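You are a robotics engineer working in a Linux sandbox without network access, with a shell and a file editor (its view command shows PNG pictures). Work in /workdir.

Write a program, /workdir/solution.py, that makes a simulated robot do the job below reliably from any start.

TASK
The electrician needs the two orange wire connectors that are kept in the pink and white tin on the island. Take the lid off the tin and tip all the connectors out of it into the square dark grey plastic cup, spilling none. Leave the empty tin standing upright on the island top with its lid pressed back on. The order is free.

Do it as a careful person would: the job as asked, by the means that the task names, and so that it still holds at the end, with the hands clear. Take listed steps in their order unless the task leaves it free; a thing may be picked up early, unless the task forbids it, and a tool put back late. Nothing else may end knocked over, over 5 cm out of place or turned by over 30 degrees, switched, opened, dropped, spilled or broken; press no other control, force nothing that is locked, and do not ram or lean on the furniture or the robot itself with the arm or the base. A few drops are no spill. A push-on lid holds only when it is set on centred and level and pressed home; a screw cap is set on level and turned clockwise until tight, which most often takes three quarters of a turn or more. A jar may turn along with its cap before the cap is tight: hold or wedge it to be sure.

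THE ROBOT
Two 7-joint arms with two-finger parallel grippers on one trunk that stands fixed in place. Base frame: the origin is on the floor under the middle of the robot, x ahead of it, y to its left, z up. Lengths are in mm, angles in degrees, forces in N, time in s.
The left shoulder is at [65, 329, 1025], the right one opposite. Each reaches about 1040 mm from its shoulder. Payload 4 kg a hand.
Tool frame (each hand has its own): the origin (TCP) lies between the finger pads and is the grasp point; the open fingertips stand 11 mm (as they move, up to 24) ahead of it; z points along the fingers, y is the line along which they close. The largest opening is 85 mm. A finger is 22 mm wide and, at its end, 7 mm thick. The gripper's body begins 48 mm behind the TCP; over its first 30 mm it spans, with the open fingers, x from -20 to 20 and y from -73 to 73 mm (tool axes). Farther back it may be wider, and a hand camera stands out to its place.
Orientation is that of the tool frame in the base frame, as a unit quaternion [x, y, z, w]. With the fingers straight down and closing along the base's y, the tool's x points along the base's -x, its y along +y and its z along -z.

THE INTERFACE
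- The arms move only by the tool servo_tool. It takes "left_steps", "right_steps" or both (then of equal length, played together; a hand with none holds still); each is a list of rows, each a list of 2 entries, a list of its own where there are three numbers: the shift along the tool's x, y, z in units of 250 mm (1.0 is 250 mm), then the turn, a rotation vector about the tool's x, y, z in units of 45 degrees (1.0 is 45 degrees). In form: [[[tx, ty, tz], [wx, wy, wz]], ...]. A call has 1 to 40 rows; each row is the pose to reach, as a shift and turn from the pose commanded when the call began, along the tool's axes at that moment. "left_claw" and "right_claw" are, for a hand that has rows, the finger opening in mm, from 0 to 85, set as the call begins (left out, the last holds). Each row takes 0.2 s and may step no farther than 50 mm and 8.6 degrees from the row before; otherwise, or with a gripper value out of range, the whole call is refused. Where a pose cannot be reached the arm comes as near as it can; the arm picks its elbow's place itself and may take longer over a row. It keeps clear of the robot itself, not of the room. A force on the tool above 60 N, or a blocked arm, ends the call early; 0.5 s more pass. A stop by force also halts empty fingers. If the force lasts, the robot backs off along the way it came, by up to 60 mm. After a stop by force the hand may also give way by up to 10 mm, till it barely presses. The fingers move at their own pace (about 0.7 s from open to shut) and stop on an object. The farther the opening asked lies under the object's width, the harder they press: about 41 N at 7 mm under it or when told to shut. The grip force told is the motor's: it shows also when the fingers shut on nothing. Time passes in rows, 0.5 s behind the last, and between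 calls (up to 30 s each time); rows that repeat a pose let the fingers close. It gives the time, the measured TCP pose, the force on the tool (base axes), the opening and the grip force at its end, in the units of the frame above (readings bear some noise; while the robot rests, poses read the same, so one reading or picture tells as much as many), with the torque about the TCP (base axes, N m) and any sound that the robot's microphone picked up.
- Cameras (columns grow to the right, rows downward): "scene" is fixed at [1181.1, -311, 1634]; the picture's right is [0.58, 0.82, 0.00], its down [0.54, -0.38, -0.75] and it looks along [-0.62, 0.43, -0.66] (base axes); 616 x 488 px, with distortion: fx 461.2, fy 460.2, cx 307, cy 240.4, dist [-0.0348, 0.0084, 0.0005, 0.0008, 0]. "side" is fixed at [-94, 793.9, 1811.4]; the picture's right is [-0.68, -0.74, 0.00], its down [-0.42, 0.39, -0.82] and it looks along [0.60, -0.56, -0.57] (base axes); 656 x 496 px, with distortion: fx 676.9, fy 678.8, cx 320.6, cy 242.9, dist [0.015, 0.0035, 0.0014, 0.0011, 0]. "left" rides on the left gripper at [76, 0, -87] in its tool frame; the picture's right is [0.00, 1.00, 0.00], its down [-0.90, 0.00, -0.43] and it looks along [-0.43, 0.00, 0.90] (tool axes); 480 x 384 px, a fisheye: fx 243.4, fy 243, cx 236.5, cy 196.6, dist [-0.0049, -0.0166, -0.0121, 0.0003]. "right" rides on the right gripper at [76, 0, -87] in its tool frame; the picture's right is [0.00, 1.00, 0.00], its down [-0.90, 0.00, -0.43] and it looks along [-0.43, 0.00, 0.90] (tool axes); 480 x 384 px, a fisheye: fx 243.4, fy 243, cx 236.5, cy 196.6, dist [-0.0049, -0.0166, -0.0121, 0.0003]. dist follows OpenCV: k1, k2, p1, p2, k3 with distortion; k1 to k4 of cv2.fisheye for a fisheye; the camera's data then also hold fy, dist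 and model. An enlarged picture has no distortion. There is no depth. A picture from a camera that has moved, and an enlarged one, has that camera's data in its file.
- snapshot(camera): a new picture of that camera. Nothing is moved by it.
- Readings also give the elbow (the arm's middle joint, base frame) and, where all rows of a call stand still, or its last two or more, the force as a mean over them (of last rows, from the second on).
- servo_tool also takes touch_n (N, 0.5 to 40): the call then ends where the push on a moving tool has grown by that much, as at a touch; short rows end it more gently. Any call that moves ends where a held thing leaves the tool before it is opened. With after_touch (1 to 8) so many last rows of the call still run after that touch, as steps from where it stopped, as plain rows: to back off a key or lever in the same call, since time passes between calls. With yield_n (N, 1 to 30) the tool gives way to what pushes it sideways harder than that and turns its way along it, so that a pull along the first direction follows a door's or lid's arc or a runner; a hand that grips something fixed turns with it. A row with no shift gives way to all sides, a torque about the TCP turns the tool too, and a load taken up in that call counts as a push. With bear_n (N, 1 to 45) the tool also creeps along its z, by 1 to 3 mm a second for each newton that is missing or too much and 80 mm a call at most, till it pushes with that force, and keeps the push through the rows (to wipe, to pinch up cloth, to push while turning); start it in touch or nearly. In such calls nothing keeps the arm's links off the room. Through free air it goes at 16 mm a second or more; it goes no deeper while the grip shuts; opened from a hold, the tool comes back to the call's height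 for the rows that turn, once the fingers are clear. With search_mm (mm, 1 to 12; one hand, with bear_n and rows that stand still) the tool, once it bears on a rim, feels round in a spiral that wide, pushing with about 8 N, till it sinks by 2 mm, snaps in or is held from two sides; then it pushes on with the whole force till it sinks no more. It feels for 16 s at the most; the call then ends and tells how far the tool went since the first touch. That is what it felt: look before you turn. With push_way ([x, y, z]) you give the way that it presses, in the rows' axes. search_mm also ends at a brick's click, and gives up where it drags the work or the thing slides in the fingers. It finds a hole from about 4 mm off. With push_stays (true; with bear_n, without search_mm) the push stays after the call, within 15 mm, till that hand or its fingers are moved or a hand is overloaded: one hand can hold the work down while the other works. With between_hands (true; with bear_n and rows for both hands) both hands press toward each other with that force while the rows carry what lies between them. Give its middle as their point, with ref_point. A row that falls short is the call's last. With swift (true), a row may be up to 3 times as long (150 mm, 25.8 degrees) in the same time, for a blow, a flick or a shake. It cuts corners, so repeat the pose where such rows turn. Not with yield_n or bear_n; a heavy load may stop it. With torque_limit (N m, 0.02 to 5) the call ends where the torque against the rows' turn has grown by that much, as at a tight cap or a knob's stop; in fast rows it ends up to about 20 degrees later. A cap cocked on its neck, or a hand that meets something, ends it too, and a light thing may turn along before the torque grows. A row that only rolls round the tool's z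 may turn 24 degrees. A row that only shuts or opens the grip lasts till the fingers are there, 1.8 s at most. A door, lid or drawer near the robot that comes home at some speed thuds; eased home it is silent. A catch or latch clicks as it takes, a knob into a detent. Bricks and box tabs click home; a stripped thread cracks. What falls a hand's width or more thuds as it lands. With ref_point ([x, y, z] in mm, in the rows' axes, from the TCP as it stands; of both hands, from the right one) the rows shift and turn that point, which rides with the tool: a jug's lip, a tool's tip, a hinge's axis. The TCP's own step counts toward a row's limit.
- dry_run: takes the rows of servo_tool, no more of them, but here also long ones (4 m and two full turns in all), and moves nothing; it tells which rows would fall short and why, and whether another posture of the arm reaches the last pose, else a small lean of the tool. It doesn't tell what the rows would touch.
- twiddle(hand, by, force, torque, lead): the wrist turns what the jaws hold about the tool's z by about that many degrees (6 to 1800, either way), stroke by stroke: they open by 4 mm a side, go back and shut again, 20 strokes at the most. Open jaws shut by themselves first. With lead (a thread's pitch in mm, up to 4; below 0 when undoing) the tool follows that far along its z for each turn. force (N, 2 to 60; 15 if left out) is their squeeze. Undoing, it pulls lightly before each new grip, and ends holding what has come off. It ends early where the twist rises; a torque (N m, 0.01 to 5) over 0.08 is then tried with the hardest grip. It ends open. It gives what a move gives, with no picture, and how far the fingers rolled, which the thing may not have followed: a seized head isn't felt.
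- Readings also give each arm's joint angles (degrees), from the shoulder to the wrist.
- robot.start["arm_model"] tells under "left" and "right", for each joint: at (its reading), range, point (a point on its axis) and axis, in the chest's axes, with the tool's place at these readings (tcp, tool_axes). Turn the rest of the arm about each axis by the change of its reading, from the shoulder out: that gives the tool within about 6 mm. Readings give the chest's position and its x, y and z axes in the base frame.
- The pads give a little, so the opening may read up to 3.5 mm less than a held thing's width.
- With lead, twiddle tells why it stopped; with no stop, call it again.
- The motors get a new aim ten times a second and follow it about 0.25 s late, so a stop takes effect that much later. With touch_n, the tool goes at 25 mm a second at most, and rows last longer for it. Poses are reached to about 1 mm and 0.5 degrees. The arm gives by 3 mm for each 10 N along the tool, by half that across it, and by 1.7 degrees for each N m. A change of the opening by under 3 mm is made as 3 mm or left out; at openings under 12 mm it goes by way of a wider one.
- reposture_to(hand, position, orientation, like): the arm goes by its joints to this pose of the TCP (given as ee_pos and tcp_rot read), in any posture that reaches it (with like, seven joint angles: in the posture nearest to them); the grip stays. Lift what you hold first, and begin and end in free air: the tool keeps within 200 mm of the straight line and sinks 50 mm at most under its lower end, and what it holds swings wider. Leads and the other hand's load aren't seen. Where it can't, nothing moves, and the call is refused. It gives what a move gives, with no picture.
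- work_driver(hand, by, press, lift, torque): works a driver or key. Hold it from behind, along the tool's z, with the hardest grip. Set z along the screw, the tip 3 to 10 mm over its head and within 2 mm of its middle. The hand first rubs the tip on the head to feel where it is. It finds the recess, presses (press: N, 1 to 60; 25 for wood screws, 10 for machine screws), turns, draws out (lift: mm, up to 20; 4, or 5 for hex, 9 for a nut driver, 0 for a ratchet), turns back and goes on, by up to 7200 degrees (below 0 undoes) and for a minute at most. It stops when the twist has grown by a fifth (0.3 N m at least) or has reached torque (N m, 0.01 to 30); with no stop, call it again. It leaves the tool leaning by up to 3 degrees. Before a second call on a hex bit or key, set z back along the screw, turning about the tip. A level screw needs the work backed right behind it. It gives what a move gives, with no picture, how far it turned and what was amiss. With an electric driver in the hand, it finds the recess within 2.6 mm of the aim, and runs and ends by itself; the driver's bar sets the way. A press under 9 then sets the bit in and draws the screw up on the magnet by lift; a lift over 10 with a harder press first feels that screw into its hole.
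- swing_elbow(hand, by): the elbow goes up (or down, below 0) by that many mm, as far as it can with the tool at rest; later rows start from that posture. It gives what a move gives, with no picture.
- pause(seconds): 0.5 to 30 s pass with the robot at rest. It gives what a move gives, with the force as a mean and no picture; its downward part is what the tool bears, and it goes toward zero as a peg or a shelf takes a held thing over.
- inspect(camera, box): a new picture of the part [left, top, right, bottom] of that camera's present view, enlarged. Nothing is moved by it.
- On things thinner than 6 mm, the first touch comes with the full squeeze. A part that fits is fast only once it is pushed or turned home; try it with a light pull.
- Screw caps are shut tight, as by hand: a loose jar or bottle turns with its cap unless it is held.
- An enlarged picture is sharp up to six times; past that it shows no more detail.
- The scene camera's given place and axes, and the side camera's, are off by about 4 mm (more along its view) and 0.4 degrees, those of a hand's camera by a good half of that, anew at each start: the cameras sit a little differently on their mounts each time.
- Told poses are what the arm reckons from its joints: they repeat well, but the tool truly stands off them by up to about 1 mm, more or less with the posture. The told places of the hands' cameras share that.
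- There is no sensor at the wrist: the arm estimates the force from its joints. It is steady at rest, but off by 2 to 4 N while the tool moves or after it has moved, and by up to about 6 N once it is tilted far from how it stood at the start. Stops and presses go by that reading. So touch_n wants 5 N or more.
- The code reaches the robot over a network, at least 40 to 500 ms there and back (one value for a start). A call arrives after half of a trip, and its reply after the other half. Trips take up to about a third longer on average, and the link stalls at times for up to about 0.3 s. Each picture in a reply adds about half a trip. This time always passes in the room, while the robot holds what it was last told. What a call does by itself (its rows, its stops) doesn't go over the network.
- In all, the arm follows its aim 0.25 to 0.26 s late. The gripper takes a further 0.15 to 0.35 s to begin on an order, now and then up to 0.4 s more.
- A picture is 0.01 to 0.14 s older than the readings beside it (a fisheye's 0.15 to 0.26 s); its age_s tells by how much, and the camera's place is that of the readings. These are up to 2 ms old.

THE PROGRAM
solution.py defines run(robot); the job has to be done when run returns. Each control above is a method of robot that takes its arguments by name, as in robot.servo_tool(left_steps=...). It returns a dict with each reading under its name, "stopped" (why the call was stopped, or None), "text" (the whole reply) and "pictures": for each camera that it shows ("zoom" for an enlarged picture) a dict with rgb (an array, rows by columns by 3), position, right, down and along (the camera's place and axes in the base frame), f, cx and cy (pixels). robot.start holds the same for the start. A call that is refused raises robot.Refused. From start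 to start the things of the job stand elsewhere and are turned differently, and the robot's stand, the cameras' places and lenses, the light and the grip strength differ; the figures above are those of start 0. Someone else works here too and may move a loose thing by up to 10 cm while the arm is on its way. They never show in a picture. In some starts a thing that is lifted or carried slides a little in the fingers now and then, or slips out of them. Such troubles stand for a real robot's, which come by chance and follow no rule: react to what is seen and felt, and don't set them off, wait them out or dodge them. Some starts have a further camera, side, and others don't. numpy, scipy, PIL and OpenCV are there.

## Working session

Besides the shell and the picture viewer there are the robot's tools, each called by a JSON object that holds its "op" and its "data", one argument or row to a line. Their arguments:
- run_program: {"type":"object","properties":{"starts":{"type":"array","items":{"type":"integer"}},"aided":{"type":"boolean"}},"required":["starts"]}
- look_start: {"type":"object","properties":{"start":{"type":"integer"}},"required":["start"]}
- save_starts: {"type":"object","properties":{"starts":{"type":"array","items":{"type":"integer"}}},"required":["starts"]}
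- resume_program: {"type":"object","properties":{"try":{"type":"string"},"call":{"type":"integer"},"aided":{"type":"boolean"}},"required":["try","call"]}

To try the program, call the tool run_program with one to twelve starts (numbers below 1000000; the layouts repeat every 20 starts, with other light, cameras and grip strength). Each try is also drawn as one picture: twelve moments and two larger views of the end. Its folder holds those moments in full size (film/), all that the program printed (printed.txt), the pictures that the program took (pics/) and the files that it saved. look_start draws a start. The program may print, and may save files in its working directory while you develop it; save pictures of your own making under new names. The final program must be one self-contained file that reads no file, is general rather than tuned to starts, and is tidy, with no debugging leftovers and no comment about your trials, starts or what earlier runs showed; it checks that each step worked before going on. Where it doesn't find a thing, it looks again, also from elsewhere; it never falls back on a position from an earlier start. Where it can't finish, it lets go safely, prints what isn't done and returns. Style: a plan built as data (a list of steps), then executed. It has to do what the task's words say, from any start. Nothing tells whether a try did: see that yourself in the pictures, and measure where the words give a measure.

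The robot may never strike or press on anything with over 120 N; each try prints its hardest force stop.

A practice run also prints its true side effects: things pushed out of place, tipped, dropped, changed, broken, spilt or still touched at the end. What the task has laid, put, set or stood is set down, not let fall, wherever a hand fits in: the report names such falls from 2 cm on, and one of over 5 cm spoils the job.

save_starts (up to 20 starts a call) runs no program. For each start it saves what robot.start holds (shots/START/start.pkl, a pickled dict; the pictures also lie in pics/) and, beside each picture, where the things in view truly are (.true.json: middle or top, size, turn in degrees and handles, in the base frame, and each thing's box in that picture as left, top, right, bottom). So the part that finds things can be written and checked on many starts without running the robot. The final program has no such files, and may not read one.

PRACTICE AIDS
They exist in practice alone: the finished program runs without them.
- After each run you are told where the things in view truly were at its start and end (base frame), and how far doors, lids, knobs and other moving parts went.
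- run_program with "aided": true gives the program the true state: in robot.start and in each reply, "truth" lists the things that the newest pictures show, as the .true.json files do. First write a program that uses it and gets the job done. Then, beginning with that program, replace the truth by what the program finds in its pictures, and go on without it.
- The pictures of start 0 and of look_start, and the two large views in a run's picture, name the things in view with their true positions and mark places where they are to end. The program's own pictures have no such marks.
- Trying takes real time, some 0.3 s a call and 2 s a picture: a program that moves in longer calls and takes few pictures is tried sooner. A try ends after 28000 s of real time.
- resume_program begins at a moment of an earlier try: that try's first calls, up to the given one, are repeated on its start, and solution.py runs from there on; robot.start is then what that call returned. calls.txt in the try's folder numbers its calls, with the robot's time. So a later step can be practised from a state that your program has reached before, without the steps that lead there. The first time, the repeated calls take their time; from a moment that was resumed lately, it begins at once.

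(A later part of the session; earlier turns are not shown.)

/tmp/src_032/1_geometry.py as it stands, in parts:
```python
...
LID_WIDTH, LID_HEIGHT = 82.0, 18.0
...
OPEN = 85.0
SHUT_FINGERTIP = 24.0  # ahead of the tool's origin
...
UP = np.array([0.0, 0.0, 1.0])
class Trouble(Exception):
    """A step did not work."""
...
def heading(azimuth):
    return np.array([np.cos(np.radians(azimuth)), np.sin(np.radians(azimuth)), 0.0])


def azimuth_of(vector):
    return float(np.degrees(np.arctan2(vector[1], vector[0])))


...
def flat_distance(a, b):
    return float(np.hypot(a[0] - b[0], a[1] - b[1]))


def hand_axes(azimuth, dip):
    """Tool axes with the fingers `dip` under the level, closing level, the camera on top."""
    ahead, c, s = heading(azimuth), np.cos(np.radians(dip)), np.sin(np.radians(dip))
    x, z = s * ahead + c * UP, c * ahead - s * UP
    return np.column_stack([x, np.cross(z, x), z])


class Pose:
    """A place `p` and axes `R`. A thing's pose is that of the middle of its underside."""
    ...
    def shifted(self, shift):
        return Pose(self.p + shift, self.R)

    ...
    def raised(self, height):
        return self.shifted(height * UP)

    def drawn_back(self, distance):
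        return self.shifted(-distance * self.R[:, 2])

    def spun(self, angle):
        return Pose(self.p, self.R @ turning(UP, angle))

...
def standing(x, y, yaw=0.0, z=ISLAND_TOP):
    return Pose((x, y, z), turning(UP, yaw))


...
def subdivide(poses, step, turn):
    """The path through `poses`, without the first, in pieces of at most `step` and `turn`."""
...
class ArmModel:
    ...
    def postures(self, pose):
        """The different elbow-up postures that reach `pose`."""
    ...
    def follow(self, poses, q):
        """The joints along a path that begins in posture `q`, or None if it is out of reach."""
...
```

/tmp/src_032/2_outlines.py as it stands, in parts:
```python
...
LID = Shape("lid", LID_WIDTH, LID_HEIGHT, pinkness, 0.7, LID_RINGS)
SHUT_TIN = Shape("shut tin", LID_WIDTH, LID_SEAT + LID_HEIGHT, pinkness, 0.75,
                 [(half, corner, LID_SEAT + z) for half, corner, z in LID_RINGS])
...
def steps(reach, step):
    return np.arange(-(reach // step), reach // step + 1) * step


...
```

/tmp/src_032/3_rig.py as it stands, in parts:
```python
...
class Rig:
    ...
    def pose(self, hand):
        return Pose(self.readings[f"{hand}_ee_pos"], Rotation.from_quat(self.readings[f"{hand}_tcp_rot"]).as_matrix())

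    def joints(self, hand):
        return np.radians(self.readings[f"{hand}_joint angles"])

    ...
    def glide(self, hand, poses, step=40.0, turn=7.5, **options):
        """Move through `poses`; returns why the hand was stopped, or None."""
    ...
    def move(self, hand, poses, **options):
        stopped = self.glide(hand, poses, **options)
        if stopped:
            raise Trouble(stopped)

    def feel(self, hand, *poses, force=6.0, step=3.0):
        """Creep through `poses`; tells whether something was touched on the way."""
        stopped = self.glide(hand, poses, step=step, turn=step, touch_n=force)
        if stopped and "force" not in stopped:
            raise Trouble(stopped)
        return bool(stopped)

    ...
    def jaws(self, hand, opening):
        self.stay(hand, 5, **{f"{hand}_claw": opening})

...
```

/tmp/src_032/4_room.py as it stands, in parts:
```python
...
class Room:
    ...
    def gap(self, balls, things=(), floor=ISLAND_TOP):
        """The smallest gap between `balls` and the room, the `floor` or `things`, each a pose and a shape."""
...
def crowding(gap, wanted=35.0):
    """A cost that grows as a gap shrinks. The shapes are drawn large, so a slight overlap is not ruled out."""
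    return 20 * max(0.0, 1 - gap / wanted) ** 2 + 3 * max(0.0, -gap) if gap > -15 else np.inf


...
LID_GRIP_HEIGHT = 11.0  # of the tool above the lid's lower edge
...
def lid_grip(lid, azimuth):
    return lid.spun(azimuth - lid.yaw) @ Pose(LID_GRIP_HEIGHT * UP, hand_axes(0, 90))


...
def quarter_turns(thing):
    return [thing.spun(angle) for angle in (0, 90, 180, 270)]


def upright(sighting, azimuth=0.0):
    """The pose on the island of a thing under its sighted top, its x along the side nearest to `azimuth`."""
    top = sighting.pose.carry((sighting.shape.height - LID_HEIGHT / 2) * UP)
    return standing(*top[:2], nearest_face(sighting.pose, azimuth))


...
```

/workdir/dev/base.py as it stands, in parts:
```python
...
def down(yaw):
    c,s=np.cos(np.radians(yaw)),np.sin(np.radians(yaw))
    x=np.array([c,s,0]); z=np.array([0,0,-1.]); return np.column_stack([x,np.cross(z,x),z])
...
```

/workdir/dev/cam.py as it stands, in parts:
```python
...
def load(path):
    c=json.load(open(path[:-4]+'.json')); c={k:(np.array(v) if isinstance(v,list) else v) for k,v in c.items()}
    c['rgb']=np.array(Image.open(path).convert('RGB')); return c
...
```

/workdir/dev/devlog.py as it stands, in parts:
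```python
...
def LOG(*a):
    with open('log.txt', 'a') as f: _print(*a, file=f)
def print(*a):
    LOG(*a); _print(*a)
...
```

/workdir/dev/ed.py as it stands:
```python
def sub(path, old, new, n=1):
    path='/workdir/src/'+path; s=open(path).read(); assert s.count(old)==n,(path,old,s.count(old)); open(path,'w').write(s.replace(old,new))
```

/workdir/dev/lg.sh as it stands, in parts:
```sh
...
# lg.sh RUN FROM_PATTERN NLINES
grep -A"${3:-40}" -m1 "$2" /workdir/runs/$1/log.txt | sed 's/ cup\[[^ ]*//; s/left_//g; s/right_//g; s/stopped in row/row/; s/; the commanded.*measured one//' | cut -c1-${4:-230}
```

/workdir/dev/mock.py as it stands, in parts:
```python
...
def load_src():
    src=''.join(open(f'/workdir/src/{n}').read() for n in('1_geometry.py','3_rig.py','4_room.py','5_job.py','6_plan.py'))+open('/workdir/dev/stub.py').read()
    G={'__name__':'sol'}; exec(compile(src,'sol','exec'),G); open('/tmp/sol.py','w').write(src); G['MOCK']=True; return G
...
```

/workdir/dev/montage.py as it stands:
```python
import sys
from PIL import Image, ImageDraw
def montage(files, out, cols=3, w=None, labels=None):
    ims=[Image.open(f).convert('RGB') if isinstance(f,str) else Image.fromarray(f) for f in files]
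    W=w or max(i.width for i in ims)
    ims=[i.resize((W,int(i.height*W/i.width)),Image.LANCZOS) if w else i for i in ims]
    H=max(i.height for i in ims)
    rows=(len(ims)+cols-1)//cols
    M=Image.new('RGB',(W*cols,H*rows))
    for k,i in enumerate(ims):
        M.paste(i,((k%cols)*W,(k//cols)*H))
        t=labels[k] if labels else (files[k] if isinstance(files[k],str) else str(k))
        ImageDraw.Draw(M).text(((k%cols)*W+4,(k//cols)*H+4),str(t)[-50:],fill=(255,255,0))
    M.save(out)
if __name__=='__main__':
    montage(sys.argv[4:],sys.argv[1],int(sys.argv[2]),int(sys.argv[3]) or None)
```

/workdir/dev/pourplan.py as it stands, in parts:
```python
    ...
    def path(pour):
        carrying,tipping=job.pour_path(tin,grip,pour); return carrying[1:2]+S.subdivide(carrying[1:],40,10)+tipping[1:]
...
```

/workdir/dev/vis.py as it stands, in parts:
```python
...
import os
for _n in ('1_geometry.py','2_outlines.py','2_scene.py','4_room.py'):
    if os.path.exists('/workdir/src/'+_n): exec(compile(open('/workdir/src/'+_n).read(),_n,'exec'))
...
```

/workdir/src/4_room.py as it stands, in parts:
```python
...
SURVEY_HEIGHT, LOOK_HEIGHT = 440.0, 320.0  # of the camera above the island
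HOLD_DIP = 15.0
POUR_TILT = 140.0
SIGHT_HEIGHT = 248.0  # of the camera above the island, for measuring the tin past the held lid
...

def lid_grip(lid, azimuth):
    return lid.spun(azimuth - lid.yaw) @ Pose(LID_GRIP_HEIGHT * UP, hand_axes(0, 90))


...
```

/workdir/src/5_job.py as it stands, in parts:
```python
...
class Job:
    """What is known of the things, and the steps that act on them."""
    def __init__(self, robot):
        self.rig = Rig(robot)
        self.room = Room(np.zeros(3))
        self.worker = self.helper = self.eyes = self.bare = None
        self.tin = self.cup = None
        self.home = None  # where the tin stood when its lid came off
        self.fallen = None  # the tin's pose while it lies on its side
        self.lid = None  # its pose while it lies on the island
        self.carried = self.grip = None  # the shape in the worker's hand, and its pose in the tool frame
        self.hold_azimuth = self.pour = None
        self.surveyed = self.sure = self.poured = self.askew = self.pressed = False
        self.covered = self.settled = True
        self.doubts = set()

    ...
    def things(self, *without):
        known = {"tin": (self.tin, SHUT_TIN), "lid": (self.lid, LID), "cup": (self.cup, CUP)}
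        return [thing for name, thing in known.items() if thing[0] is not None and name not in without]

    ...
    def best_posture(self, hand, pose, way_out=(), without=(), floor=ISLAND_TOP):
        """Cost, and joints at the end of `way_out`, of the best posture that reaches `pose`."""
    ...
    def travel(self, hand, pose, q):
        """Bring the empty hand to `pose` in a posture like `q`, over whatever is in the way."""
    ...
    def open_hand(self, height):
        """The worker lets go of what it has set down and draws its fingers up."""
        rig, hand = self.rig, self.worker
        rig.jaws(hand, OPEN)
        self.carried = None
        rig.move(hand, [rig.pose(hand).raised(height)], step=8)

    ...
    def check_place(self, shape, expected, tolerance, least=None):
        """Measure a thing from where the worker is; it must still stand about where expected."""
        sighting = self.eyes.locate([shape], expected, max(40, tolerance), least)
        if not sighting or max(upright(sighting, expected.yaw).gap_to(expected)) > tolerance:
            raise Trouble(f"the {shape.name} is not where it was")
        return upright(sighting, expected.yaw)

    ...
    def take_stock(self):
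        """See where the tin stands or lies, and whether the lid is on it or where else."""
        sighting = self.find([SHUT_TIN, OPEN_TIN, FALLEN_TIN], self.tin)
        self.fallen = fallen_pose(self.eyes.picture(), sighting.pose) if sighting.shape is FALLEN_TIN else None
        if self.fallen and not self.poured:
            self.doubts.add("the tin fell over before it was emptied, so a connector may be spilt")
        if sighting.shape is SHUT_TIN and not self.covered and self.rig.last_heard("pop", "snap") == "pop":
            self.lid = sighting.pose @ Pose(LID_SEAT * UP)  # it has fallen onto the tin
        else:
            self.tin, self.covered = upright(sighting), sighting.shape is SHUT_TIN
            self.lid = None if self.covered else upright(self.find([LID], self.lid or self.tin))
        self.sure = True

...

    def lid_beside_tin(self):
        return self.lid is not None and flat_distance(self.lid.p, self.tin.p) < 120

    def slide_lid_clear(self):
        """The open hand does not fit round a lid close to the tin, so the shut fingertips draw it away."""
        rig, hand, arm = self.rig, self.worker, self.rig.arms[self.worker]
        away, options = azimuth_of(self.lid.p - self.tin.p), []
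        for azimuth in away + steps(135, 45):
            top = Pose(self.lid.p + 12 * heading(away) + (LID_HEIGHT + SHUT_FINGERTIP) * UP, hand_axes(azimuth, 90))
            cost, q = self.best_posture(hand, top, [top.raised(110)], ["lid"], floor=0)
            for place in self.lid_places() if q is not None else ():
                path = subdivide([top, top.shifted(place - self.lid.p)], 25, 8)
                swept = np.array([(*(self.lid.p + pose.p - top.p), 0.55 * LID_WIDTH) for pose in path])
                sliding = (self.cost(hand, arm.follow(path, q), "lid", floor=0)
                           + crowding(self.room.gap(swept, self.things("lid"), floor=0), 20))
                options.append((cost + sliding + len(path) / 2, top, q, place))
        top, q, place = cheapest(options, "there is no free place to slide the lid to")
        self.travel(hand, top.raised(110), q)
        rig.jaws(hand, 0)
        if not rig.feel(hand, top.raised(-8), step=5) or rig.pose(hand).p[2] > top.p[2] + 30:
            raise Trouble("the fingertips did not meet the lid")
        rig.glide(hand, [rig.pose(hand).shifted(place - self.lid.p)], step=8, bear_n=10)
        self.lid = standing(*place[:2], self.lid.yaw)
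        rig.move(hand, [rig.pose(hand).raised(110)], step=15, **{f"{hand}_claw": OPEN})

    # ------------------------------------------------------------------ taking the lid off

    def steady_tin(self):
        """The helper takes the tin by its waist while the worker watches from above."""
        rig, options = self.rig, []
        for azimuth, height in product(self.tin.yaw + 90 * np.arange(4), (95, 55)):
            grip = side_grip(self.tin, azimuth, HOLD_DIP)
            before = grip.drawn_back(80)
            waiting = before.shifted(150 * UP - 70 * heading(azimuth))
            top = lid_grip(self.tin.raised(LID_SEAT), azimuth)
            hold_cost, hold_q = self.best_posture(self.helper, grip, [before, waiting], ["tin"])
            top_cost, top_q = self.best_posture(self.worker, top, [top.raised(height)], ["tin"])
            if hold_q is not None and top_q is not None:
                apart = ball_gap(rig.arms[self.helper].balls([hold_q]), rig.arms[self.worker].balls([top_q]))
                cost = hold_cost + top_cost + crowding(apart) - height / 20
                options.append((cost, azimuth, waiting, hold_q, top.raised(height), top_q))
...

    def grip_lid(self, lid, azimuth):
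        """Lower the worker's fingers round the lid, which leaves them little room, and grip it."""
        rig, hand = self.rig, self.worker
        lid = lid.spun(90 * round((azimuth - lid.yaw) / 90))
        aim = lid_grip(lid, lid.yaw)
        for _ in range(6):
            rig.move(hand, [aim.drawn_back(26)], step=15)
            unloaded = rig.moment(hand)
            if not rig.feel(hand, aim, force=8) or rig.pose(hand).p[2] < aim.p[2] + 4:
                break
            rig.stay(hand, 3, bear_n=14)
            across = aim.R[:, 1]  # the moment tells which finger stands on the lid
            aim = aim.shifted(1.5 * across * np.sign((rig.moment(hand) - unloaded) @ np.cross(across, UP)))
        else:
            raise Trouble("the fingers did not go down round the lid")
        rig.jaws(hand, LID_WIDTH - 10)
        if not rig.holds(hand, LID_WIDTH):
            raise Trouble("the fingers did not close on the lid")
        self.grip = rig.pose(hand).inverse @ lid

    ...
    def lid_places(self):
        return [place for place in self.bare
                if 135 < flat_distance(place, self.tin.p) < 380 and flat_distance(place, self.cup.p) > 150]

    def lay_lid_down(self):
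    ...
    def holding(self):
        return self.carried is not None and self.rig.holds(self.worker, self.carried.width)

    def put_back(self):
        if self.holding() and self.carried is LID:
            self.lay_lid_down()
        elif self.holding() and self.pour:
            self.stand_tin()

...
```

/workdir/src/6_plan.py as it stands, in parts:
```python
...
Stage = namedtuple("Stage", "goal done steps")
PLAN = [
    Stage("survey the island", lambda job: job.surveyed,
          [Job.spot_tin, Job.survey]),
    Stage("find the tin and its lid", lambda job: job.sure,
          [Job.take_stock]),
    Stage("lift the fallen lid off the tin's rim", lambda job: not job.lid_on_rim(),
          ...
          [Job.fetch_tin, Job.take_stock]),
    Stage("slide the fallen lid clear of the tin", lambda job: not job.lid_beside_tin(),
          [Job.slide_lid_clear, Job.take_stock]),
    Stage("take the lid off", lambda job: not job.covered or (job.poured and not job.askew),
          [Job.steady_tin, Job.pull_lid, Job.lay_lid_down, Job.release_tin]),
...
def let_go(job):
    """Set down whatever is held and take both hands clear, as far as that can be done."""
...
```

```bash
cd /workdir && for n in 222 234; do echo == $n; grep -E -A1 'dev drop|left the tool;.*one$|STEP slide|STEP lift_f' runs/034_start$n/log.txt | grep -v '^--' | grep -v put_back | cut -c1-120; grep -A8 'STEP slide' runs/034_start$n/log.txt | grep '#' | sed 's/ cup\[[^ ]*//; s/ tor\[[^ ]*//g; s/left_//g; s/stopped in row/row/; s/ M=[^ ]*//; s/ q=\[[^]]*\]//; s/(left hand): the force.*|/|/' | cut -c1-170; grep 'locate lid' runs/034_start$n/log.txt | cut -c1-70 | head -0; done
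python - <<'E'
import pickle,sys,numpy as np,glob
sys.path.insert(0,'dev')
from montage import montage
ims=[];L=[]
for d,ks in (('221',(24,25,26,20)),('229',(18,19,20,15))):
    for k in ks:
        f=glob.glob(f'runs/034_start{d}/rec{k:02d}_*.pkl')[0]; r=pickle.load(open(f,'rb'))
        ims.append((r['zoom'] or r['pic'])['rgb']); L.append(f"{d} {k} {r['shape']} t{r['truth']['lid']['tilt']}")
montage(ims,'/tmp/m5.png',4,340,L)
E
```

```text
== 222
Could not set the lid on the empty tin: dev drop
STEP slide_lid_clear cpu=20
   slide_lid_clear cost 28.4 of 255 cpu=22
Could not take the lid off: stopped in row 11 (left hand): the held thing left the tool; the commanded pose is now the m
Could not set the lid on the empty tin: dev drop
STEP slide_lid_clear cpu=32
   slide_lid_clear cost 19.3 of 250 cpu=34
Could not set the lid on the empty tin: dev drop
STEP slide_lid_clear cpu=43
   slide_lid_clear cost 12.1 of 336 cpu=46
  #98 169.2 ser l  p=[556.7,249.2,1041.5] F=[-1.7,-0.2,1.3] w=85.2   | tin[573,161,946]y90t0 lid[559,239,899]y90t0
  #99 171.9 ser l {'claw': 0} p=[556.7,249.3,1041.8] F=[-1.7,-0.5,1.6] w=0.0   | tin[573,161,946]y90t0 lid[559,239,899]y90t0
  #100 177.6 ser l {'touch_n': 6.0} p=[557.2,248.3,932.3] F=[-1.7,2.1,2.6] w=0.0 row 25 | tin[573,161,946]y90t0 lid[559,239,899]y90t0
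  #101 181.9 ser l {'bear_n': 10} p=[540.9,376.2,932.0] F=[-0.7,-4.4,8.8] w=0.0   | tin[573,161,946]y90t0 lid[546,345,899]y89t0
  #102 184.4 ser l {'claw': 85.0} p=[539.9,378.9,1036.8] F=[-0.8,-1.0,0.3] w=85.2   | tin[573,161,946]y90t0 lid[545,346,899]y89t0
  #103 185.5 ser l {'claw': 85.0} p=[541.2,375.8,1041.5] F=[0.1,-1.9,-1.6] w=85.2   | tin[573,161,946]y90t0 lid[545,346,899]y89t0
  #212 369.7 ser l  p=[560.4,258.0,1042.5] F=[-0.1,1.2,-0.1] w=85.2   | tin[575,160,946]y89t0 lid[562,248,899]y89t0
  #213 372.5 ser l {'claw': 0} p=[560.3,257.9,1042.3] F=[0.0,1.3,0.0] w=0.0   | tin[575,160,946]y89t0 lid[562,248,899]y89t0
  #214 378.1 ser l {'touch_n': 6.0} p=[561.0,257.5,932.2] F=[-0.1,1.7,1.7] w=0.0 row 25 | tin[575,160,946]y89t0 lid[562,248,899]y89t0
  #215 382.3 ser l {'bear_n': 10} p=[540.8,376.8,932.0] F=[0.9,-5.4,7.5] w=0.0   | tin[575,160,946]y89t0 lid[544,342,899]y85t0
  #216 384.8 ser l {'claw': 85.0} p=[539.6,378.5,1036.8] F=[0.0,-0.2,-0.6] w=85.2   | tin[575,160,946]y89t0 lid[543,343,899]y85t0
  #217 385.9 ser l {'claw': 85.0} p=[540.8,377.2,1042.4] F=[0.1,1.2,-1.3] w=85.2   | tin[575,160,946]y89t0 lid[543,343,899]y85t0
  #320 559.6 ser l  p=[556.7,262.0,1041.5] F=[0.8,0.2,0.8] w=85.2   | tin[577,158,946]y89t0 lid[559,251,899]y89t0
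  #321 560.6 swi l {'by': 250} p=[556.6,262.0,1041.8] F=[0.7,0.1,0.9] w=85.2   | tin[577,158,946]y89t0 lid[559,251,899]y89t0
  #322 563.2 ser l {'claw': 0} p=[556.6,262.0,1041.8] F=[0.9,0.1,1.0] w=0.0   | tin[577,158,946]y89t0 lid[559,251,899]y89t0
  #323 568.8 ser l {'touch_n': 6.0} p=[557.8,262.2,932.1] F=[-0.4,0.0,2.7] w=0.0 row 24 | tin[577,158,946]y89t0 lid[559,251,899]y89t0
  #324 572.7 ser l {'bear_n': 10} p=[539.9,375.4,931.9] F=[-1.2,-7.2,11.4] w=0.0   | tin[577,158,946]y89t0 lid[546,337,899]y86t1
  #325 575.3 ser l {'claw': 85.0} p=[539.2,378.6,1035.6] F=[0.0,0.2,-0.4] w=84.8   | tin[577,158,946]y89t0 lid[545,339,899]y86t0
  #326 576.4 ser l {'claw': 85.0} p=[539.4,375.2,1041.3] F=[0.5,0.5,0.5] w=84.8   | tin[577,158,946]y89t0 lid[545,339,899]y86t0
== 234
Could not set the lid on the empty tin: dev drop
STEP slide_lid_clear cpu=17
   slide_lid_clear cost 60.6 of 200 cpu=19
Could not set the lid on the empty tin: dev drop
STEP slide_lid_clear cpu=27
   slide_lid_clear cost 11.3 of 200 cpu=28
Could not set the lid on the empty tin: dev drop
STEP slide_lid_clear cpu=36
   slide_lid_clear cost 56.3 of 200 cpu=38
  #92 155.9 ser l  p=[541.0,114.1,1041.9] F=[0.8,-1.0,1.2] w=85.2   | tin[630,111,946]y90t0 lid[551,114,899]y93t0
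  #93 157.2 swi l {'by': 250} p=[541.1,114.1,1042.2] F=[1.0,-0.6,0.0] w=85.2   | tin[630,111,946]y90t0 lid[551,114,899]y93t0
  #94 159.8 ser l {'claw': 0} p=[541.1,114.1,1042.2] F=[1.1,-0.6,0.0] w=0.0   | tin[630,111,946]y90t0 lid[551,114,899]y93t0
  #95 165.5 ser l {'touch_n': 6.0} p=[542.0,113.6,931.5] F=[0.8,1.1,1.2] w=0.0 row 25 | tin[630,111,946]y90t0 lid[551,114,899]y93t0
  #96 168.8 ser l {'bear_n': 10} p=[517.1,201.3,931.6] F=[0.7,-3.0,7.9] w=0.0   | tin[630,111,946]y90t0 lid[532,184,899]y90t0
  #97 171.3 ser l {'claw': 85.0} p=[516.7,202.8,1037.3] F=[0.4,0.6,-1.1] w=85.2   | tin[630,111,946]y90t0 lid[531,185,899]y90t0
  #201 339.2 ser l  p=[551.9,174.1,1041.5] F=[1.0,1.0,0.6] w=85.2   | tin[632,110,946]y90t0 lid[559,166,899]y91t0
  #202 341.7 ser l {'claw': 0} p=[551.7,174.2,1041.6] F=[1.0,1.1,0.6] w=0.0   | tin[632,110,946]y90t0 lid[559,166,899]y91t0
  #203 347.4 ser l {'touch_n': 6.0} p=[551.9,173.4,931.5] F=[0.6,0.0,1.6] w=0.0 row 25 | tin[632,110,946]y90t0 lid[559,166,899]y91t0
  #204 350.1 ser l {'bear_n': 10} p=[521.4,231.7,931.5] F=[1.9,-3.9,9.2] w=0.0   | tin[632,110,946]y90t0 lid[535,214,899]y91t0
  #205 352.6 ser l {'claw': 85.0} p=[519.4,234.5,1035.1] F=[0.8,0.4,-1.2] w=85.2   | tin[632,110,946]y90t0 lid[533,215,899]y91t0
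  #206 353.7 ser l {'claw': 85.0} p=[521.9,231.3,1041.3] F=[0.9,1.4,-0.6] w=85.2   | tin[632,110,946]y90t0 lid[533,215,899]y91t0
  #305 512.0 ser l  p=[544.5,113.5,1042.7] F=[0.5,-0.6,0.3] w=85.2   | tin[633,109,946]y90t0 lid[554,113,899]y88t0
  #306 513.4 swi l {'by': 250} p=[545.0,113.2,1042.4] F=[0.4,-0.4,-0.2] w=85.2   | tin[633,109,946]y90t0 lid[554,113,899]y88t0
  #307 516.1 ser l {'claw': 0} p=[545.0,113.2,1042.5] F=[0.3,-0.4,-0.2] w=0.0   | tin[633,109,946]y90t0 lid[554,113,899]y88t0
  #308 521.8 ser l {'touch_n': 6.0} p=[544.4,113.9,931.7] F=[1.0,0.4,1.3] w=0.0 row 25 | tin[633,109,946]y90t0 lid[554,113,899]y88t0
  #309 525.1 ser l {'bear_n': 10} p=[517.3,201.5,931.6] F=[1.6,-3.6,9.0] w=0.0   | tin[633,109,946]y90t0 lid[532,183,899]y87t0
  #310 527.6 ser l {'claw': 85.0} p=[516.1,204.4,1035.3] F=[0.4,-1.0,0.2] w=85.2   | tin[633,109,946]y90t0 lid[532,183,899]y87t0
  #311 528.7 ser l {'claw': 85.0} p=[517.2,201.0,1041.2] F=[0.8,0.5,0.2] w=85.2   | tin[633,109,946]y90t0 lid[532,183,899]y87t0
```

View /tmp/m5.png

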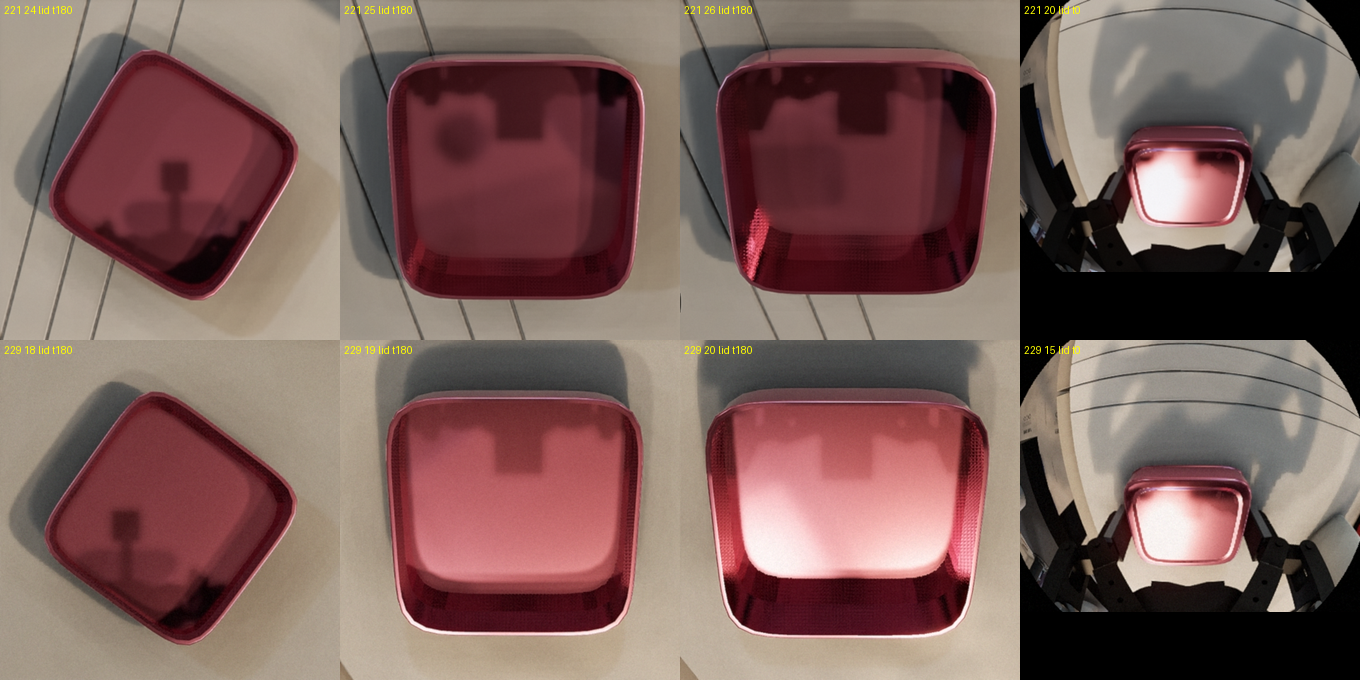

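```bash
cd /workdir && python - <<'E'
import sys,re; sys.path.insert(0,'dev')
from ed import sub
J='5_job.py'
s=open('src/'+J).read()
a=s.index('    def lid_beside_tin(self):'); b=s.index('    # ------------------------------------------------------------------ taking the lid off')
new='''    def lid_beside_tin(self):
        return self.lid is not None and flat_distance(self.lid.p, self.tin.p) < 120

    def touch_lid(self):
        """Set the shut fingertips on the fallen lid. They go deep into one that lies upside down."""
        rig, hand, options = self.rig, self.worker, []
        away = azimuth_of(self.lid.p - self.tin.p)
        for azimuth in away + steps(180, 45):
            top = Pose(self.lid.p + 8 * heading(away) + (LID_HEIGHT + SHUT_FINGERTIP) * UP, hand_axes(azimuth, 90))
            options.append((*self.best_posture(hand, top, [top.raised(110)], ["lid"], floor=0), top))
        q, top = cheapest(options, "the lid is out of reach")
        self.travel(hand, top.raised(110), q)
        rig.jaws(hand, 0)
        if not rig.feel(hand, top.raised(-LID_HEIGHT - 6), step=5) or rig.pose(hand).p[2] > top.p[2] + 30:
            raise Trouble("the fingertips did not meet the lid")
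        self.tumbled, self.upside_down = False, rig.pose(hand).p[2] < top.p[2] - LID_HEIGHT / 2

    def slide_lid_clear(self):
        """The open hand does not fit round a lid close to the tin, so the fingertips draw such a one away."""
        rig, hand, arm = self.rig, self.worker, self.rig.arms[self.worker]
        if self.lid_beside_tin():
            here, options = rig.pose(hand), []
            for place in self.lid_places():
                path = subdivide([here, here.shifted(place - self.lid.p)], 25, 8)
                swept = np.array([(*(self.lid.p + pose.p - here.p), 0.55 * LID_WIDTH) for pose in path])
                cost = self.cost(hand, arm.follow(path, rig.joints(hand)), "lid", floor=0) + len(path) / 2
                options.append((cost + crowding(self.room.gap(swept, self.things("lid"), floor=0), 20), place, path))
            place, path = cheapest(options, "there is no free place to slide the lid to")
            self.lid = standing(*place[:2], self.lid.yaw)
            rig.glide(hand, path[-1:], step=16, bear_n=10)
        rig.move(hand, [rig.pose(hand).raised(110)], step=15)
        rig.jaws(hand, OPEN)

    def turn_lid_over(self):
        """Take the lid with the hand low, roll it half a turn, lean it on its edge and let it settle."""
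        rig, hand, arm = self.rig, self.worker, self.rig.arms[self.worker]
        options = []
        for lid, roll in product(quarter_turns(self.lid), (90, -90)):
            grip = lid_grip(lid, lid.yaw, LOW_DIP)
            over = grip.shifted(110 * UP + 25 * heading(lid.yaw))
            way = [grip.raised(110), over.spun(roll), over.spun(2 * roll), over.spun(2 * roll).raised(-80)]
            for q in arm.postures(way[0]):
                track = arm.follow(subdivide([way[0], grip, *way], 40, 15), q)
                options.append((self.cost(hand, track, "lid", floor=0), lid, way, q))
        self.lid, way, q = cheapest(options, "there is no room to turn the lid over")
        self.travel(hand, way[0], q)
        self.lid = self.check_place(LID, self.lid, 15, least=0.5)
        self.grip_lid(self.lid, self.lid.yaw, LOW_DIP)
        self.tumbled = True
        rig.move(hand, way[:3], step=15)
        if not rig.feel(hand, way[3].raised(-10), step=4):
            raise Trouble("the lid's edge did not meet the island")
        self.open_hand(100)

'''
s=s[:a]+new+s[b:]
open('src/'+J,'w').write(s)
sub(J,'''    def grip_lid(self, lid, azimuth):''','''    def grip_lid(self, lid, azimuth, dip=90.0):''')
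sub(J,'''        aim = lid_grip(lid, lid.yaw)
        for _ in range(6):
            rig.move(hand, [aim.drawn_back(26)], step=15)''','''        aim = lid_grip(lid, lid.yaw, dip)
        for _ in range(6):
            rig.move(hand, [aim.shifted(26 * lid.R[:, 2])], step=15)''')
sub(J,'''        self.surveyed = self.sure = self.poured = self.askew = self.pressed = False
''','''        self.surveyed = self.sure = self.poured = self.askew = self.pressed = False
        self.tumbled = self.upside_down = False  # the lid has fallen, and has been felt to lie the wrong way
''')
sub(J,'''            self.tin, self.covered = upright(sighting), sighting.shape is SHUT_TIN
''','''            self.tumbled = (self.tumbled or self.covered) and sighting.shape is not SHUT_TIN
            self.tin, self.covered = upright(sighting), sighting.shape is SHUT_TIN
''')
sub(J,'''        if self.holding() and self.carried is LID:
            self.lay_lid_down()
''','''        if self.carried is LID and not self.holding():
            self.tumbled = True
        elif self.carried is LID:
            self.lay_lid_down()
''')
sub('4_room.py','''def lid_grip(lid, azimuth):
    return lid.spun(azimuth - lid.yaw) @ Pose(LID_GRIP_HEIGHT * UP, hand_axes(0, 90))
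''','''def lid_grip(lid, azimuth, dip=90.0):
    """The tool's pose round the lid. A slanting hand grips higher, and nearer to itself."""
    slant = np.cos(np.radians(dip))
    return lid.spun(azimuth - lid.yaw) @ Pose((-20 * slant, 0, LID_GRIP_HEIGHT + 8 * slant), hand_axes(0, dip))
''')
sub('4_room.py','''HOLD_DIP = 15.0
''','''HOLD_DIP, LOW_DIP = 15.0, 29.0  # of the hand that steadies the tin, and of one that turns the lid over
''')
sub('6_plan.py','''    Stage("slide the fallen lid clear of the tin", lambda job: not job.lid_beside_tin(),
          [Job.slide_lid_clear, Job.take_stock]),
''','''    Stage("feel the fallen lid and slide it clear", lambda job: not (job.tumbled or job.lid_beside_tin()),
          [Job.touch_lid, Job.slide_lid_clear, Job.take_stock]),
    Stage("turn the lid right way up", lambda job: not job.upside_down,
          [Job.turn_lid_over, Job.take_stock]),
''')
E
cat > dev/flipreach.py <<'E'
import pickle, numpy as np, sys
from itertools import product
G={}; exec(''.join(open(f'/workdir/src/{n}').read() for n in ('1_geometry.py','2_outlines.py','2_scene.py','3_rig.py','4_room.py','5_job.py')),G)
class R: 
    start=pickle.load(open('/workdir/shots/0/start.pkl','rb'))
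class Stop(Exception): pass
pts,bare,tin,cup=pickle.load(open(sys.argv[1]+'/room.pkl','rb'))
job=G['Job'](R); job.worker='left'; job.helper='right'; job.room=G['Room'](tin,pts); job.bare=bare
job.tin=G['standing'](*tin[:2]); job.cup=G['standing'](*cup[:2])
def cheapest(o,l):
    c=min(o,key=lambda x:x[0],default=[np.inf]); raise Stop(c[0], c[1].yaw if len(c)>1 else 0)
G['cheapest']=cheapest
rng=np.random.default_rng(0); P=[p for p in job.lid_places() if G['flat_distance'](p,job.rig.arms['left'].shoulder)<640]
print(tin[:2].round(),len(P))
for k in range(12):
    p=P[rng.integers(len(P))]; job.lid=G['standing'](*p[:2],rng.uniform(0,90))
    try: job.turn_lid_over()
    except Stop as s: print(p[:2].round(), round(job.lid.yaw), np.round(s.args,1), end=' | ')
print()
E
python dev/flipreach.py runs/034_start221; python dev/flipreach.py runs/034_start234;  python dev/flipreach.py runs/034_start229
```

```text
[630. 205.] 30
[622. 557.] 24 [ 0.  24.3] | [598. 533.] 4 [0.2 3.7] | [550. 365.] 73 [ 8.6 73.2] | [550.  77.] 82 [ 1.2 -7.9] | [598. 437.] 66 [  0.9 -24.3] | [598. 509.] 49 [  0.  -41.1] | [598. 461.] 73 [  0.9 -16.6] | [646. 557.] 0 [0.  0.2] | [574. 485.] 3 [5. 3.] | [622. 557.] 66 [  0.  -24.3] | [622. 557.] 78 [  0.  -12.3] | [550. 437.] 49 [  0.  -41.3] | 
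[632. 116.] 20
[576. 372.] 24 [ 6.7 24.3] | [552. 348.] 4 [  5.3 -86.3] | [528. 228.] 73 [   3.8 -106.8] | [528. 204.] 82 [  0.6 -97.9] | [552. 300.] 66 [ 0.  65.7] | [552. 348.] 49 [ 0.4 48.9] | [552. 324.] 73 [ 0.  73.4] | [600. 300.] 0 [8.1 0.2] | [528. 372.] 3 [  1.8 -87. ] | [576. 372.] 66 [  2.4 -24.3] | [576. 348.] 78 [ 10.5 -12.3] | [528. 276.] 49 [ 0.  48.7] | 
[596. 163.] 23
[612. 539.] 24 [ 0.  24.3] | [588. 515.] 4 [1.  3.7] | [540. 371.] 73 [ 3.6 73.2] | [540. 347.] 82 [  7.2 -97.9] | [588. 443.] 66 [  0.7 -24.3] | [588. 491.] 49 [  0.  -41.1] | [588. 467.] 73 [  1.1 -16.6] | [636. 515.] 0 [0.  0.2] | [564. 539.] 3 [1.4 3. ] | [612. 539.] 66 [  0.  -24.3] | [612. 539.] 78 [  0.1 -12.3] | [564. 371.] 49 [  0.3 -41.3] | 
```

```bash
cd /workdir && python - <<'E'
import sys; sys.path.insert(0,'dev')
from ed import sub
sub('5_job.py','''        self.tumbled = True
        rig.move(hand, way[:3], step=15)''','''        self.carried, self.tumbled = LID, True
        rig.move(hand, way[:3], step=15)''')
sub('6_plan.py','''lambda job: not job.upside_down,''','''lambda job: job.covered or not job.upside_down,''')
E
cat > dev/lidflip.py <<'E'

# dev only: turn the lid upside down (and later also push it against the tin), to practise the recovery
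def run(robot):
    job = Job(robot)
    def plan(upto):
        for _ in range(12):
            undone = [st for st in PLAN[:upto] if not st.done(job)]
            if not undone: return True
            try:
                for f in undone[0].steps: f(job)
            except Trouble as t:
                print(f"Could not {undone[0].goal}: {t}"); job.sure = False; let_go(job)
                if 'no lid was found' in str(t): return
    if not plan(7): return
    job.poured = True
    for k in range(2):
        LOG('BIAS', k)
        try:
            job.turn_lid_over(); job.take_stock()
            if k:
                job.touch_lid(); rig = job.rig; d = job.tin.p - job.lid.p; n = np.linalg.norm(d)
                rig.glide(job.worker, [rig.pose(job.worker).shifted(d / n * (n - 92))], step=16, bear_n=10)
                rig.move(job.worker, [rig.pose(job.worker).raised(130)], step=15); rig.jaws(job.worker, OPEN)
                job.lid = job.lid.shifted(d / n * (n - 92)); job.tumbled = True; job.take_stock()
        except Trouble as t:
            print('dev', t); job.sure = False; let_go(job)
        LOG('BIAS plan')
        if not plan(7): return
    print('end', plan(99))
E
./build.sh log dev/lidflip.py
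cat > dev/ev.sh <<'E'
#!/bin/sh
# the lid's true state after each step of the lid recovery
for d in /workdir/runs/$1*; do echo == $d; awk '/^STEP|^BIAS|^Could|^dev|^While/{ if (s ~ /touch_l|slide_l|turn_l|BIAS|Could|dev|lift_f|press_l/) print substr(s,1,70), c, l; s=$0; sub(/ cpu.*/,"",s); c="" } /cost/{c=c" c"$3} /NEAR/{c=c" NEAR"$2$(NF-2)} /thud|knock|clatter/{c=c" THUD"} /lid\[/{match($0,/tin\[[^ ]* /); l=substr($0,RSTART,RLENGTH); match($0,/lid\[[^ ]*/); l=l substr($0,RSTART,RLENGTH)} END{print s,l}' $d/log.txt; done
E
chmod +x dev/ev.sh
```

```text
(no output)
```

{"op": "run_program", "data": {
  "starts": [224,233,238,240],
  "aided": true
}}

```text
start 224: the program ran to its end; ended at 544 s after 242 calls; force stops 0; side effects: none; picture: runs/035_start224/film.png
truly, at the start (base frame, mm): tea tin middle [554.0, 160.0, 946.0], turned 90.0 degrees; parts cup middle [816.0, 142.0, 932.0], turned 107.0 degrees; island top top [1000.0, -50.0, 890.0], turned 90.0 degrees; lid middle [554.0, 160.0, 997.0], turned 90.0 degrees; fitting list middle [575.0, -145.0, 893.0], its own corners [[662.0, 8.0, 893.0], [448.0, -22.0, 893.0], [487.0, -298.0, 893.0], [701.0, -268.0, 893.0]], 100% lying open; clipboard middle [577.0, -163.0, 896.0], turned -172.0 degrees
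truly, at the end (base frame, mm): tea tin middle [555.0, 158.0, 946.0], turned 90.0 degrees; parts cup middle [816.0, 142.0, 932.0], turned 107.0 degrees; island top top [1000.0, -50.0, 890.0], turned 90.0 degrees; lid middle [555.0, 158.0, 997.0], turned 90.0 degrees; first clipboard clip middle [597.0, -304.0, 908.0], turned to -0.0 degrees (shut 0.0, open 30.0); glue bottle middle [688.0, 377.0, 982.0], turned 55.0 degrees; clipboard middle [577.0, -163.0, 896.0], turned -172.0 degrees; fitting list middle [575.0, -145.0, 893.0], its own corners [[662.0, 8.0, 893.0], [448.0, -22.0, 893.0], [487.0, -298.0, 893.0], [701.0, -268.0, 893.0]], 100% lying open; tape measure middle [793.0, 389.0, 929.0], turned 80.0 degrees; island pan unit upper drawer middle [648.0, 222.0, 775.0], slid to 0.0 (shut 0.0, open 454.0)
truly, parts that move: first clipboard clip turns from 0 (shut) to 30 (open) degrees: -0 at the start, -0 to -0 on the way, -0 at the end; red tape measure hook slides from 0 (shut) to 75 (open) mm: -0 at the start, -0 to -0 on the way, -0 at the end; island pan unit upper drawer slides from 0 (shut) to 454 (open) mm: 0 at the start, 0 to 0 on the way, 0 at the end; island pan unit centre drawer slides from 0 (shut) to 454 (open) mm: 0 at the start, 0 to 0 on the way, 0 at the end; island linen unit upper drawer slides from 0 (shut) to 454 (open) mm: 0 at the start, 0 to 0 on the way, 0 at the end
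end True

start 233: the program ran to its end; ended at 298 s after 170 calls; force stops 0; side effects: none; picture: runs/035_start233/film.png
truly, at the start (base frame, mm): tea tin middle [682.0, 210.0, 946.0], turned 90.0 degrees; parts cup middle [855.0, 270.0, 932.0], turned -138.0 degrees; island top top [1000.0, 0.0, 890.0], turned 90.0 degrees; fitting list middle [575.0, -95.0, 893.0], its own corners [[662.0, 58.0, 893.0], [448.0, 28.0, 893.0], [487.0, -248.0, 893.0], [701.0, -218.0, 893.0]], 100% lying open; clipboard middle [577.0, -113.0, 896.0], turned -172.0 degrees; lid middle [682.0, 210.0, 997.0], turned 90.0 degrees
truly, at the end (base frame, mm): tea tin middle [684.0, 209.0, 946.0], turned 89.0 degrees; parts cup middle [855.0, 270.0, 932.0], turned -138.0 degrees; island top top [1000.0, 0.0, 890.0], turned 90.0 degrees; lid middle [684.0, 209.0, 997.0], turned 89.0 degrees; glue bottle middle [688.0, 427.0, 982.0], turned 55.0 degrees; first clipboard clip middle [597.0, -254.0, 908.0], turned to -0.0 degrees (shut 0.0, open 30.0); tape measure middle [793.0, 439.0, 929.0], turned 80.0 degrees; clipboard middle [577.0, -113.0, 896.0], turned -172.0 degrees; fitting list middle [575.0, -95.0, 893.0], its own corners [[662.0, 58.0, 893.0], [448.0, 28.0, 893.0], [487.0, -248.0, 893.0], [701.0, -218.0, 893.0]], 100% lying open; island pan unit upper drawer middle [648.0, 272.0, 775.0], slid to 0.0 (shut 0.0, open 454.0)
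truly, parts that move: first clipboard clip turns from 0 (shut) to 30 (open) degrees: -0 at the start, -0 to -0 on the way, -0 at the end; island pan unit upper drawer slides from 0 (shut) to 454 (open) mm: 0 at the start, 0 to 0 on the way, 0 at the end; yellow tape measure hook slides from 0 (shut) to 75 (open) mm: -0 at the start, -0 to -0 on the way, -0 at the end; island pan unit centre drawer slides from 0 (shut) to 454 (open) mm: 0 at the start, 0 to 0 on the way, 0 at the end
dev stopped in row 6 (left hand): the held thing left the tool; the commanded pose is now the measured one
dev stopped in row 5 (left hand): the held thing left the tool; the commanded pose is now the measured one
end True

start 238: the program ran to its end; ended at 545 s after 245 calls; force stops 0; side effects: none; picture: runs/035_start238/film.png
truly, at the start (base frame, mm): tea tin middle [580.0, 160.0, 946.0], turned 90.0 degrees; parts cup middle [864.0, 71.0, 932.0], turned 112.0 degrees; island top top [1000.0, -50.0, 890.0], turned 90.0 degrees; lid middle [580.0, 160.0, 997.0], turned 90.0 degrees; fitting list middle [575.0, -145.0, 893.0], its own corners [[662.0, 8.0, 893.0], [448.0, -22.0, 893.0], [487.0, -298.0, 893.0], [701.0, -268.0, 893.0]], 100% lying open; clipboard middle [577.0, -163.0, 896.0], turned -172.0 degrees; first clipboard clip middle [597.0, -304.0, 908.0], turned to -0.0 degrees (shut 0.0, open 30.0)
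truly, at the end (base frame, mm): tea tin middle [579.0, 160.0, 946.0], turned 91.0 degrees; parts cup middle [864.0, 71.0, 932.0], turned 112.0 degrees; island top top [1000.0, -50.0, 890.0], turned 90.0 degrees; lid middle [579.0, 160.0, 997.0], turned 90.0 degrees; glue bottle middle [688.0, 378.0, 982.0], turned 55.0 degrees; first clipboard clip middle [597.0, -304.0, 908.0], turned to -0.0 degrees (shut 0.0, open 30.0); clipboard middle [577.0, -163.0, 896.0], turned -172.0 degrees; fitting list middle [575.0, -145.0, 893.0], its own corners [[662.0, 8.0, 893.0], [448.0, -22.0, 893.0], [487.0, -298.0, 893.0], [701.0, -268.0, 893.0]], 100% lying open; tape measure middle [793.0, 389.0, 929.0], turned 80.0 degrees; island pan unit upper drawer middle [648.0, 223.0, 775.0], slid to 0.0 (shut 0.0, open 454.0)
truly, parts that move: first clipboard clip turns from 0 (shut) to 30 (open) degrees: -0 at the start, -0 to -0 on the way, -0 at the end; red tape measure hook slides from 0 (shut) to 75 (open) mm: -0 at the start, -0 to -0 on the way, -0 at the end; island pan unit upper drawer slides from 0 (shut) to 454 (open) mm: 0 at the start, 0 to 0 on the way, 0 at the end; yellow tape measure hook slides from 0 (shut) to 75 (open) mm: -0 at the start, -0 to -0 on the way, -0 at the end; island pan unit centre drawer slides from 0 (shut) to 454 (open) mm: 0 at the start, 0 to 0 on the way, 0 at the end; island linen unit upper drawer slides from 0 (shut) to 454 (open) mm: 0 at the start, 0 to 0 on the way, 0 at the end
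end True

start 240: the program ran to its end; ended at 563 s after 254 calls; force stops 0; side effects: none; picture: runs/035_start240/film.png
truly, at the start (base frame, mm): tea tin middle [581.0, 210.0, 946.0], turned 90.0 degrees; parts cup middle [719.0, 301.0, 932.0], turned 9.0 degrees; island top top [1000.0, 0.0, 890.0], turned 90.0 degrees; lid middle [581.0, 210.0, 997.0], turned 90.0 degrees; fitting list middle [575.0, -95.0, 893.0], its own corners [[662.0, 58.0, 893.0], [448.0, 28.0, 893.0], [487.0, -248.0, 893.0], [701.0, -218.0, 893.0]], 100% lying open; clipboard middle [577.0, -113.0, 896.0], turned -172.0 degrees; first clipboard clip middle [597.0, -254.0, 908.0], turned to -0.0 degrees (shut 0.0, open 30.0)
truly, at the end (base frame, mm): tea tin middle [586.0, 209.0, 946.0], turned 88.0 degrees; parts cup middle [719.0, 301.0, 932.0], turned 9.0 degrees; island top top [1000.0, 0.0, 890.0], turned 90.0 degrees; lid middle [586.0, 209.0, 997.0], turned -92.0 degrees; glue bottle middle [688.0, 427.0, 982.0], turned 55.0 degrees; first clipboard clip middle [597.0, -254.0, 908.0], turned to -0.0 degrees (shut 0.0, open 30.0); clipboard middle [577.0, -113.0, 896.0], turned -172.0 degrees; fitting list middle [575.0, -95.0, 893.0], its own corners [[662.0, 58.0, 893.0], [448.0, 28.0, 893.0], [487.0, -248.0, 893.0], [701.0, -218.0, 893.0]], 100% lying open; tape measure middle [793.0, 439.0, 929.0], turned 80.0 degrees; island pan unit upper drawer middle [648.0, 272.0, 775.0], slid to 0.0 (shut 0.0, open 454.0)
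truly, parts that move: first clipboard clip turns from 0 (shut) to 30 (open) degrees: -0 at the start, -0 to -0 on the way, -0 at the end; red tape measure hook slides from 0 (shut) to 75 (open) mm: -0 at the start, -0 to -0 on the way, -0 at the end; island pan unit upper drawer slides from 0 (shut) to 454 (open) mm: 0 at the start, 0 to 0 on the way, 0 at the end; yellow tape measure hook slides from 0 (shut) to 75 (open) mm: -0 at the start, -0 to -0 on the way, -0 at the end; island pan unit centre drawer slides from 0 (shut) to 454 (open) mm: 0 at the start, 0 to 0 on the way, 0 at the end; island linen unit upper drawer slides from 0 (shut) to 454 (open) mm: 0 at the start, 0 to 0 on the way, 0 at the end
end True
```

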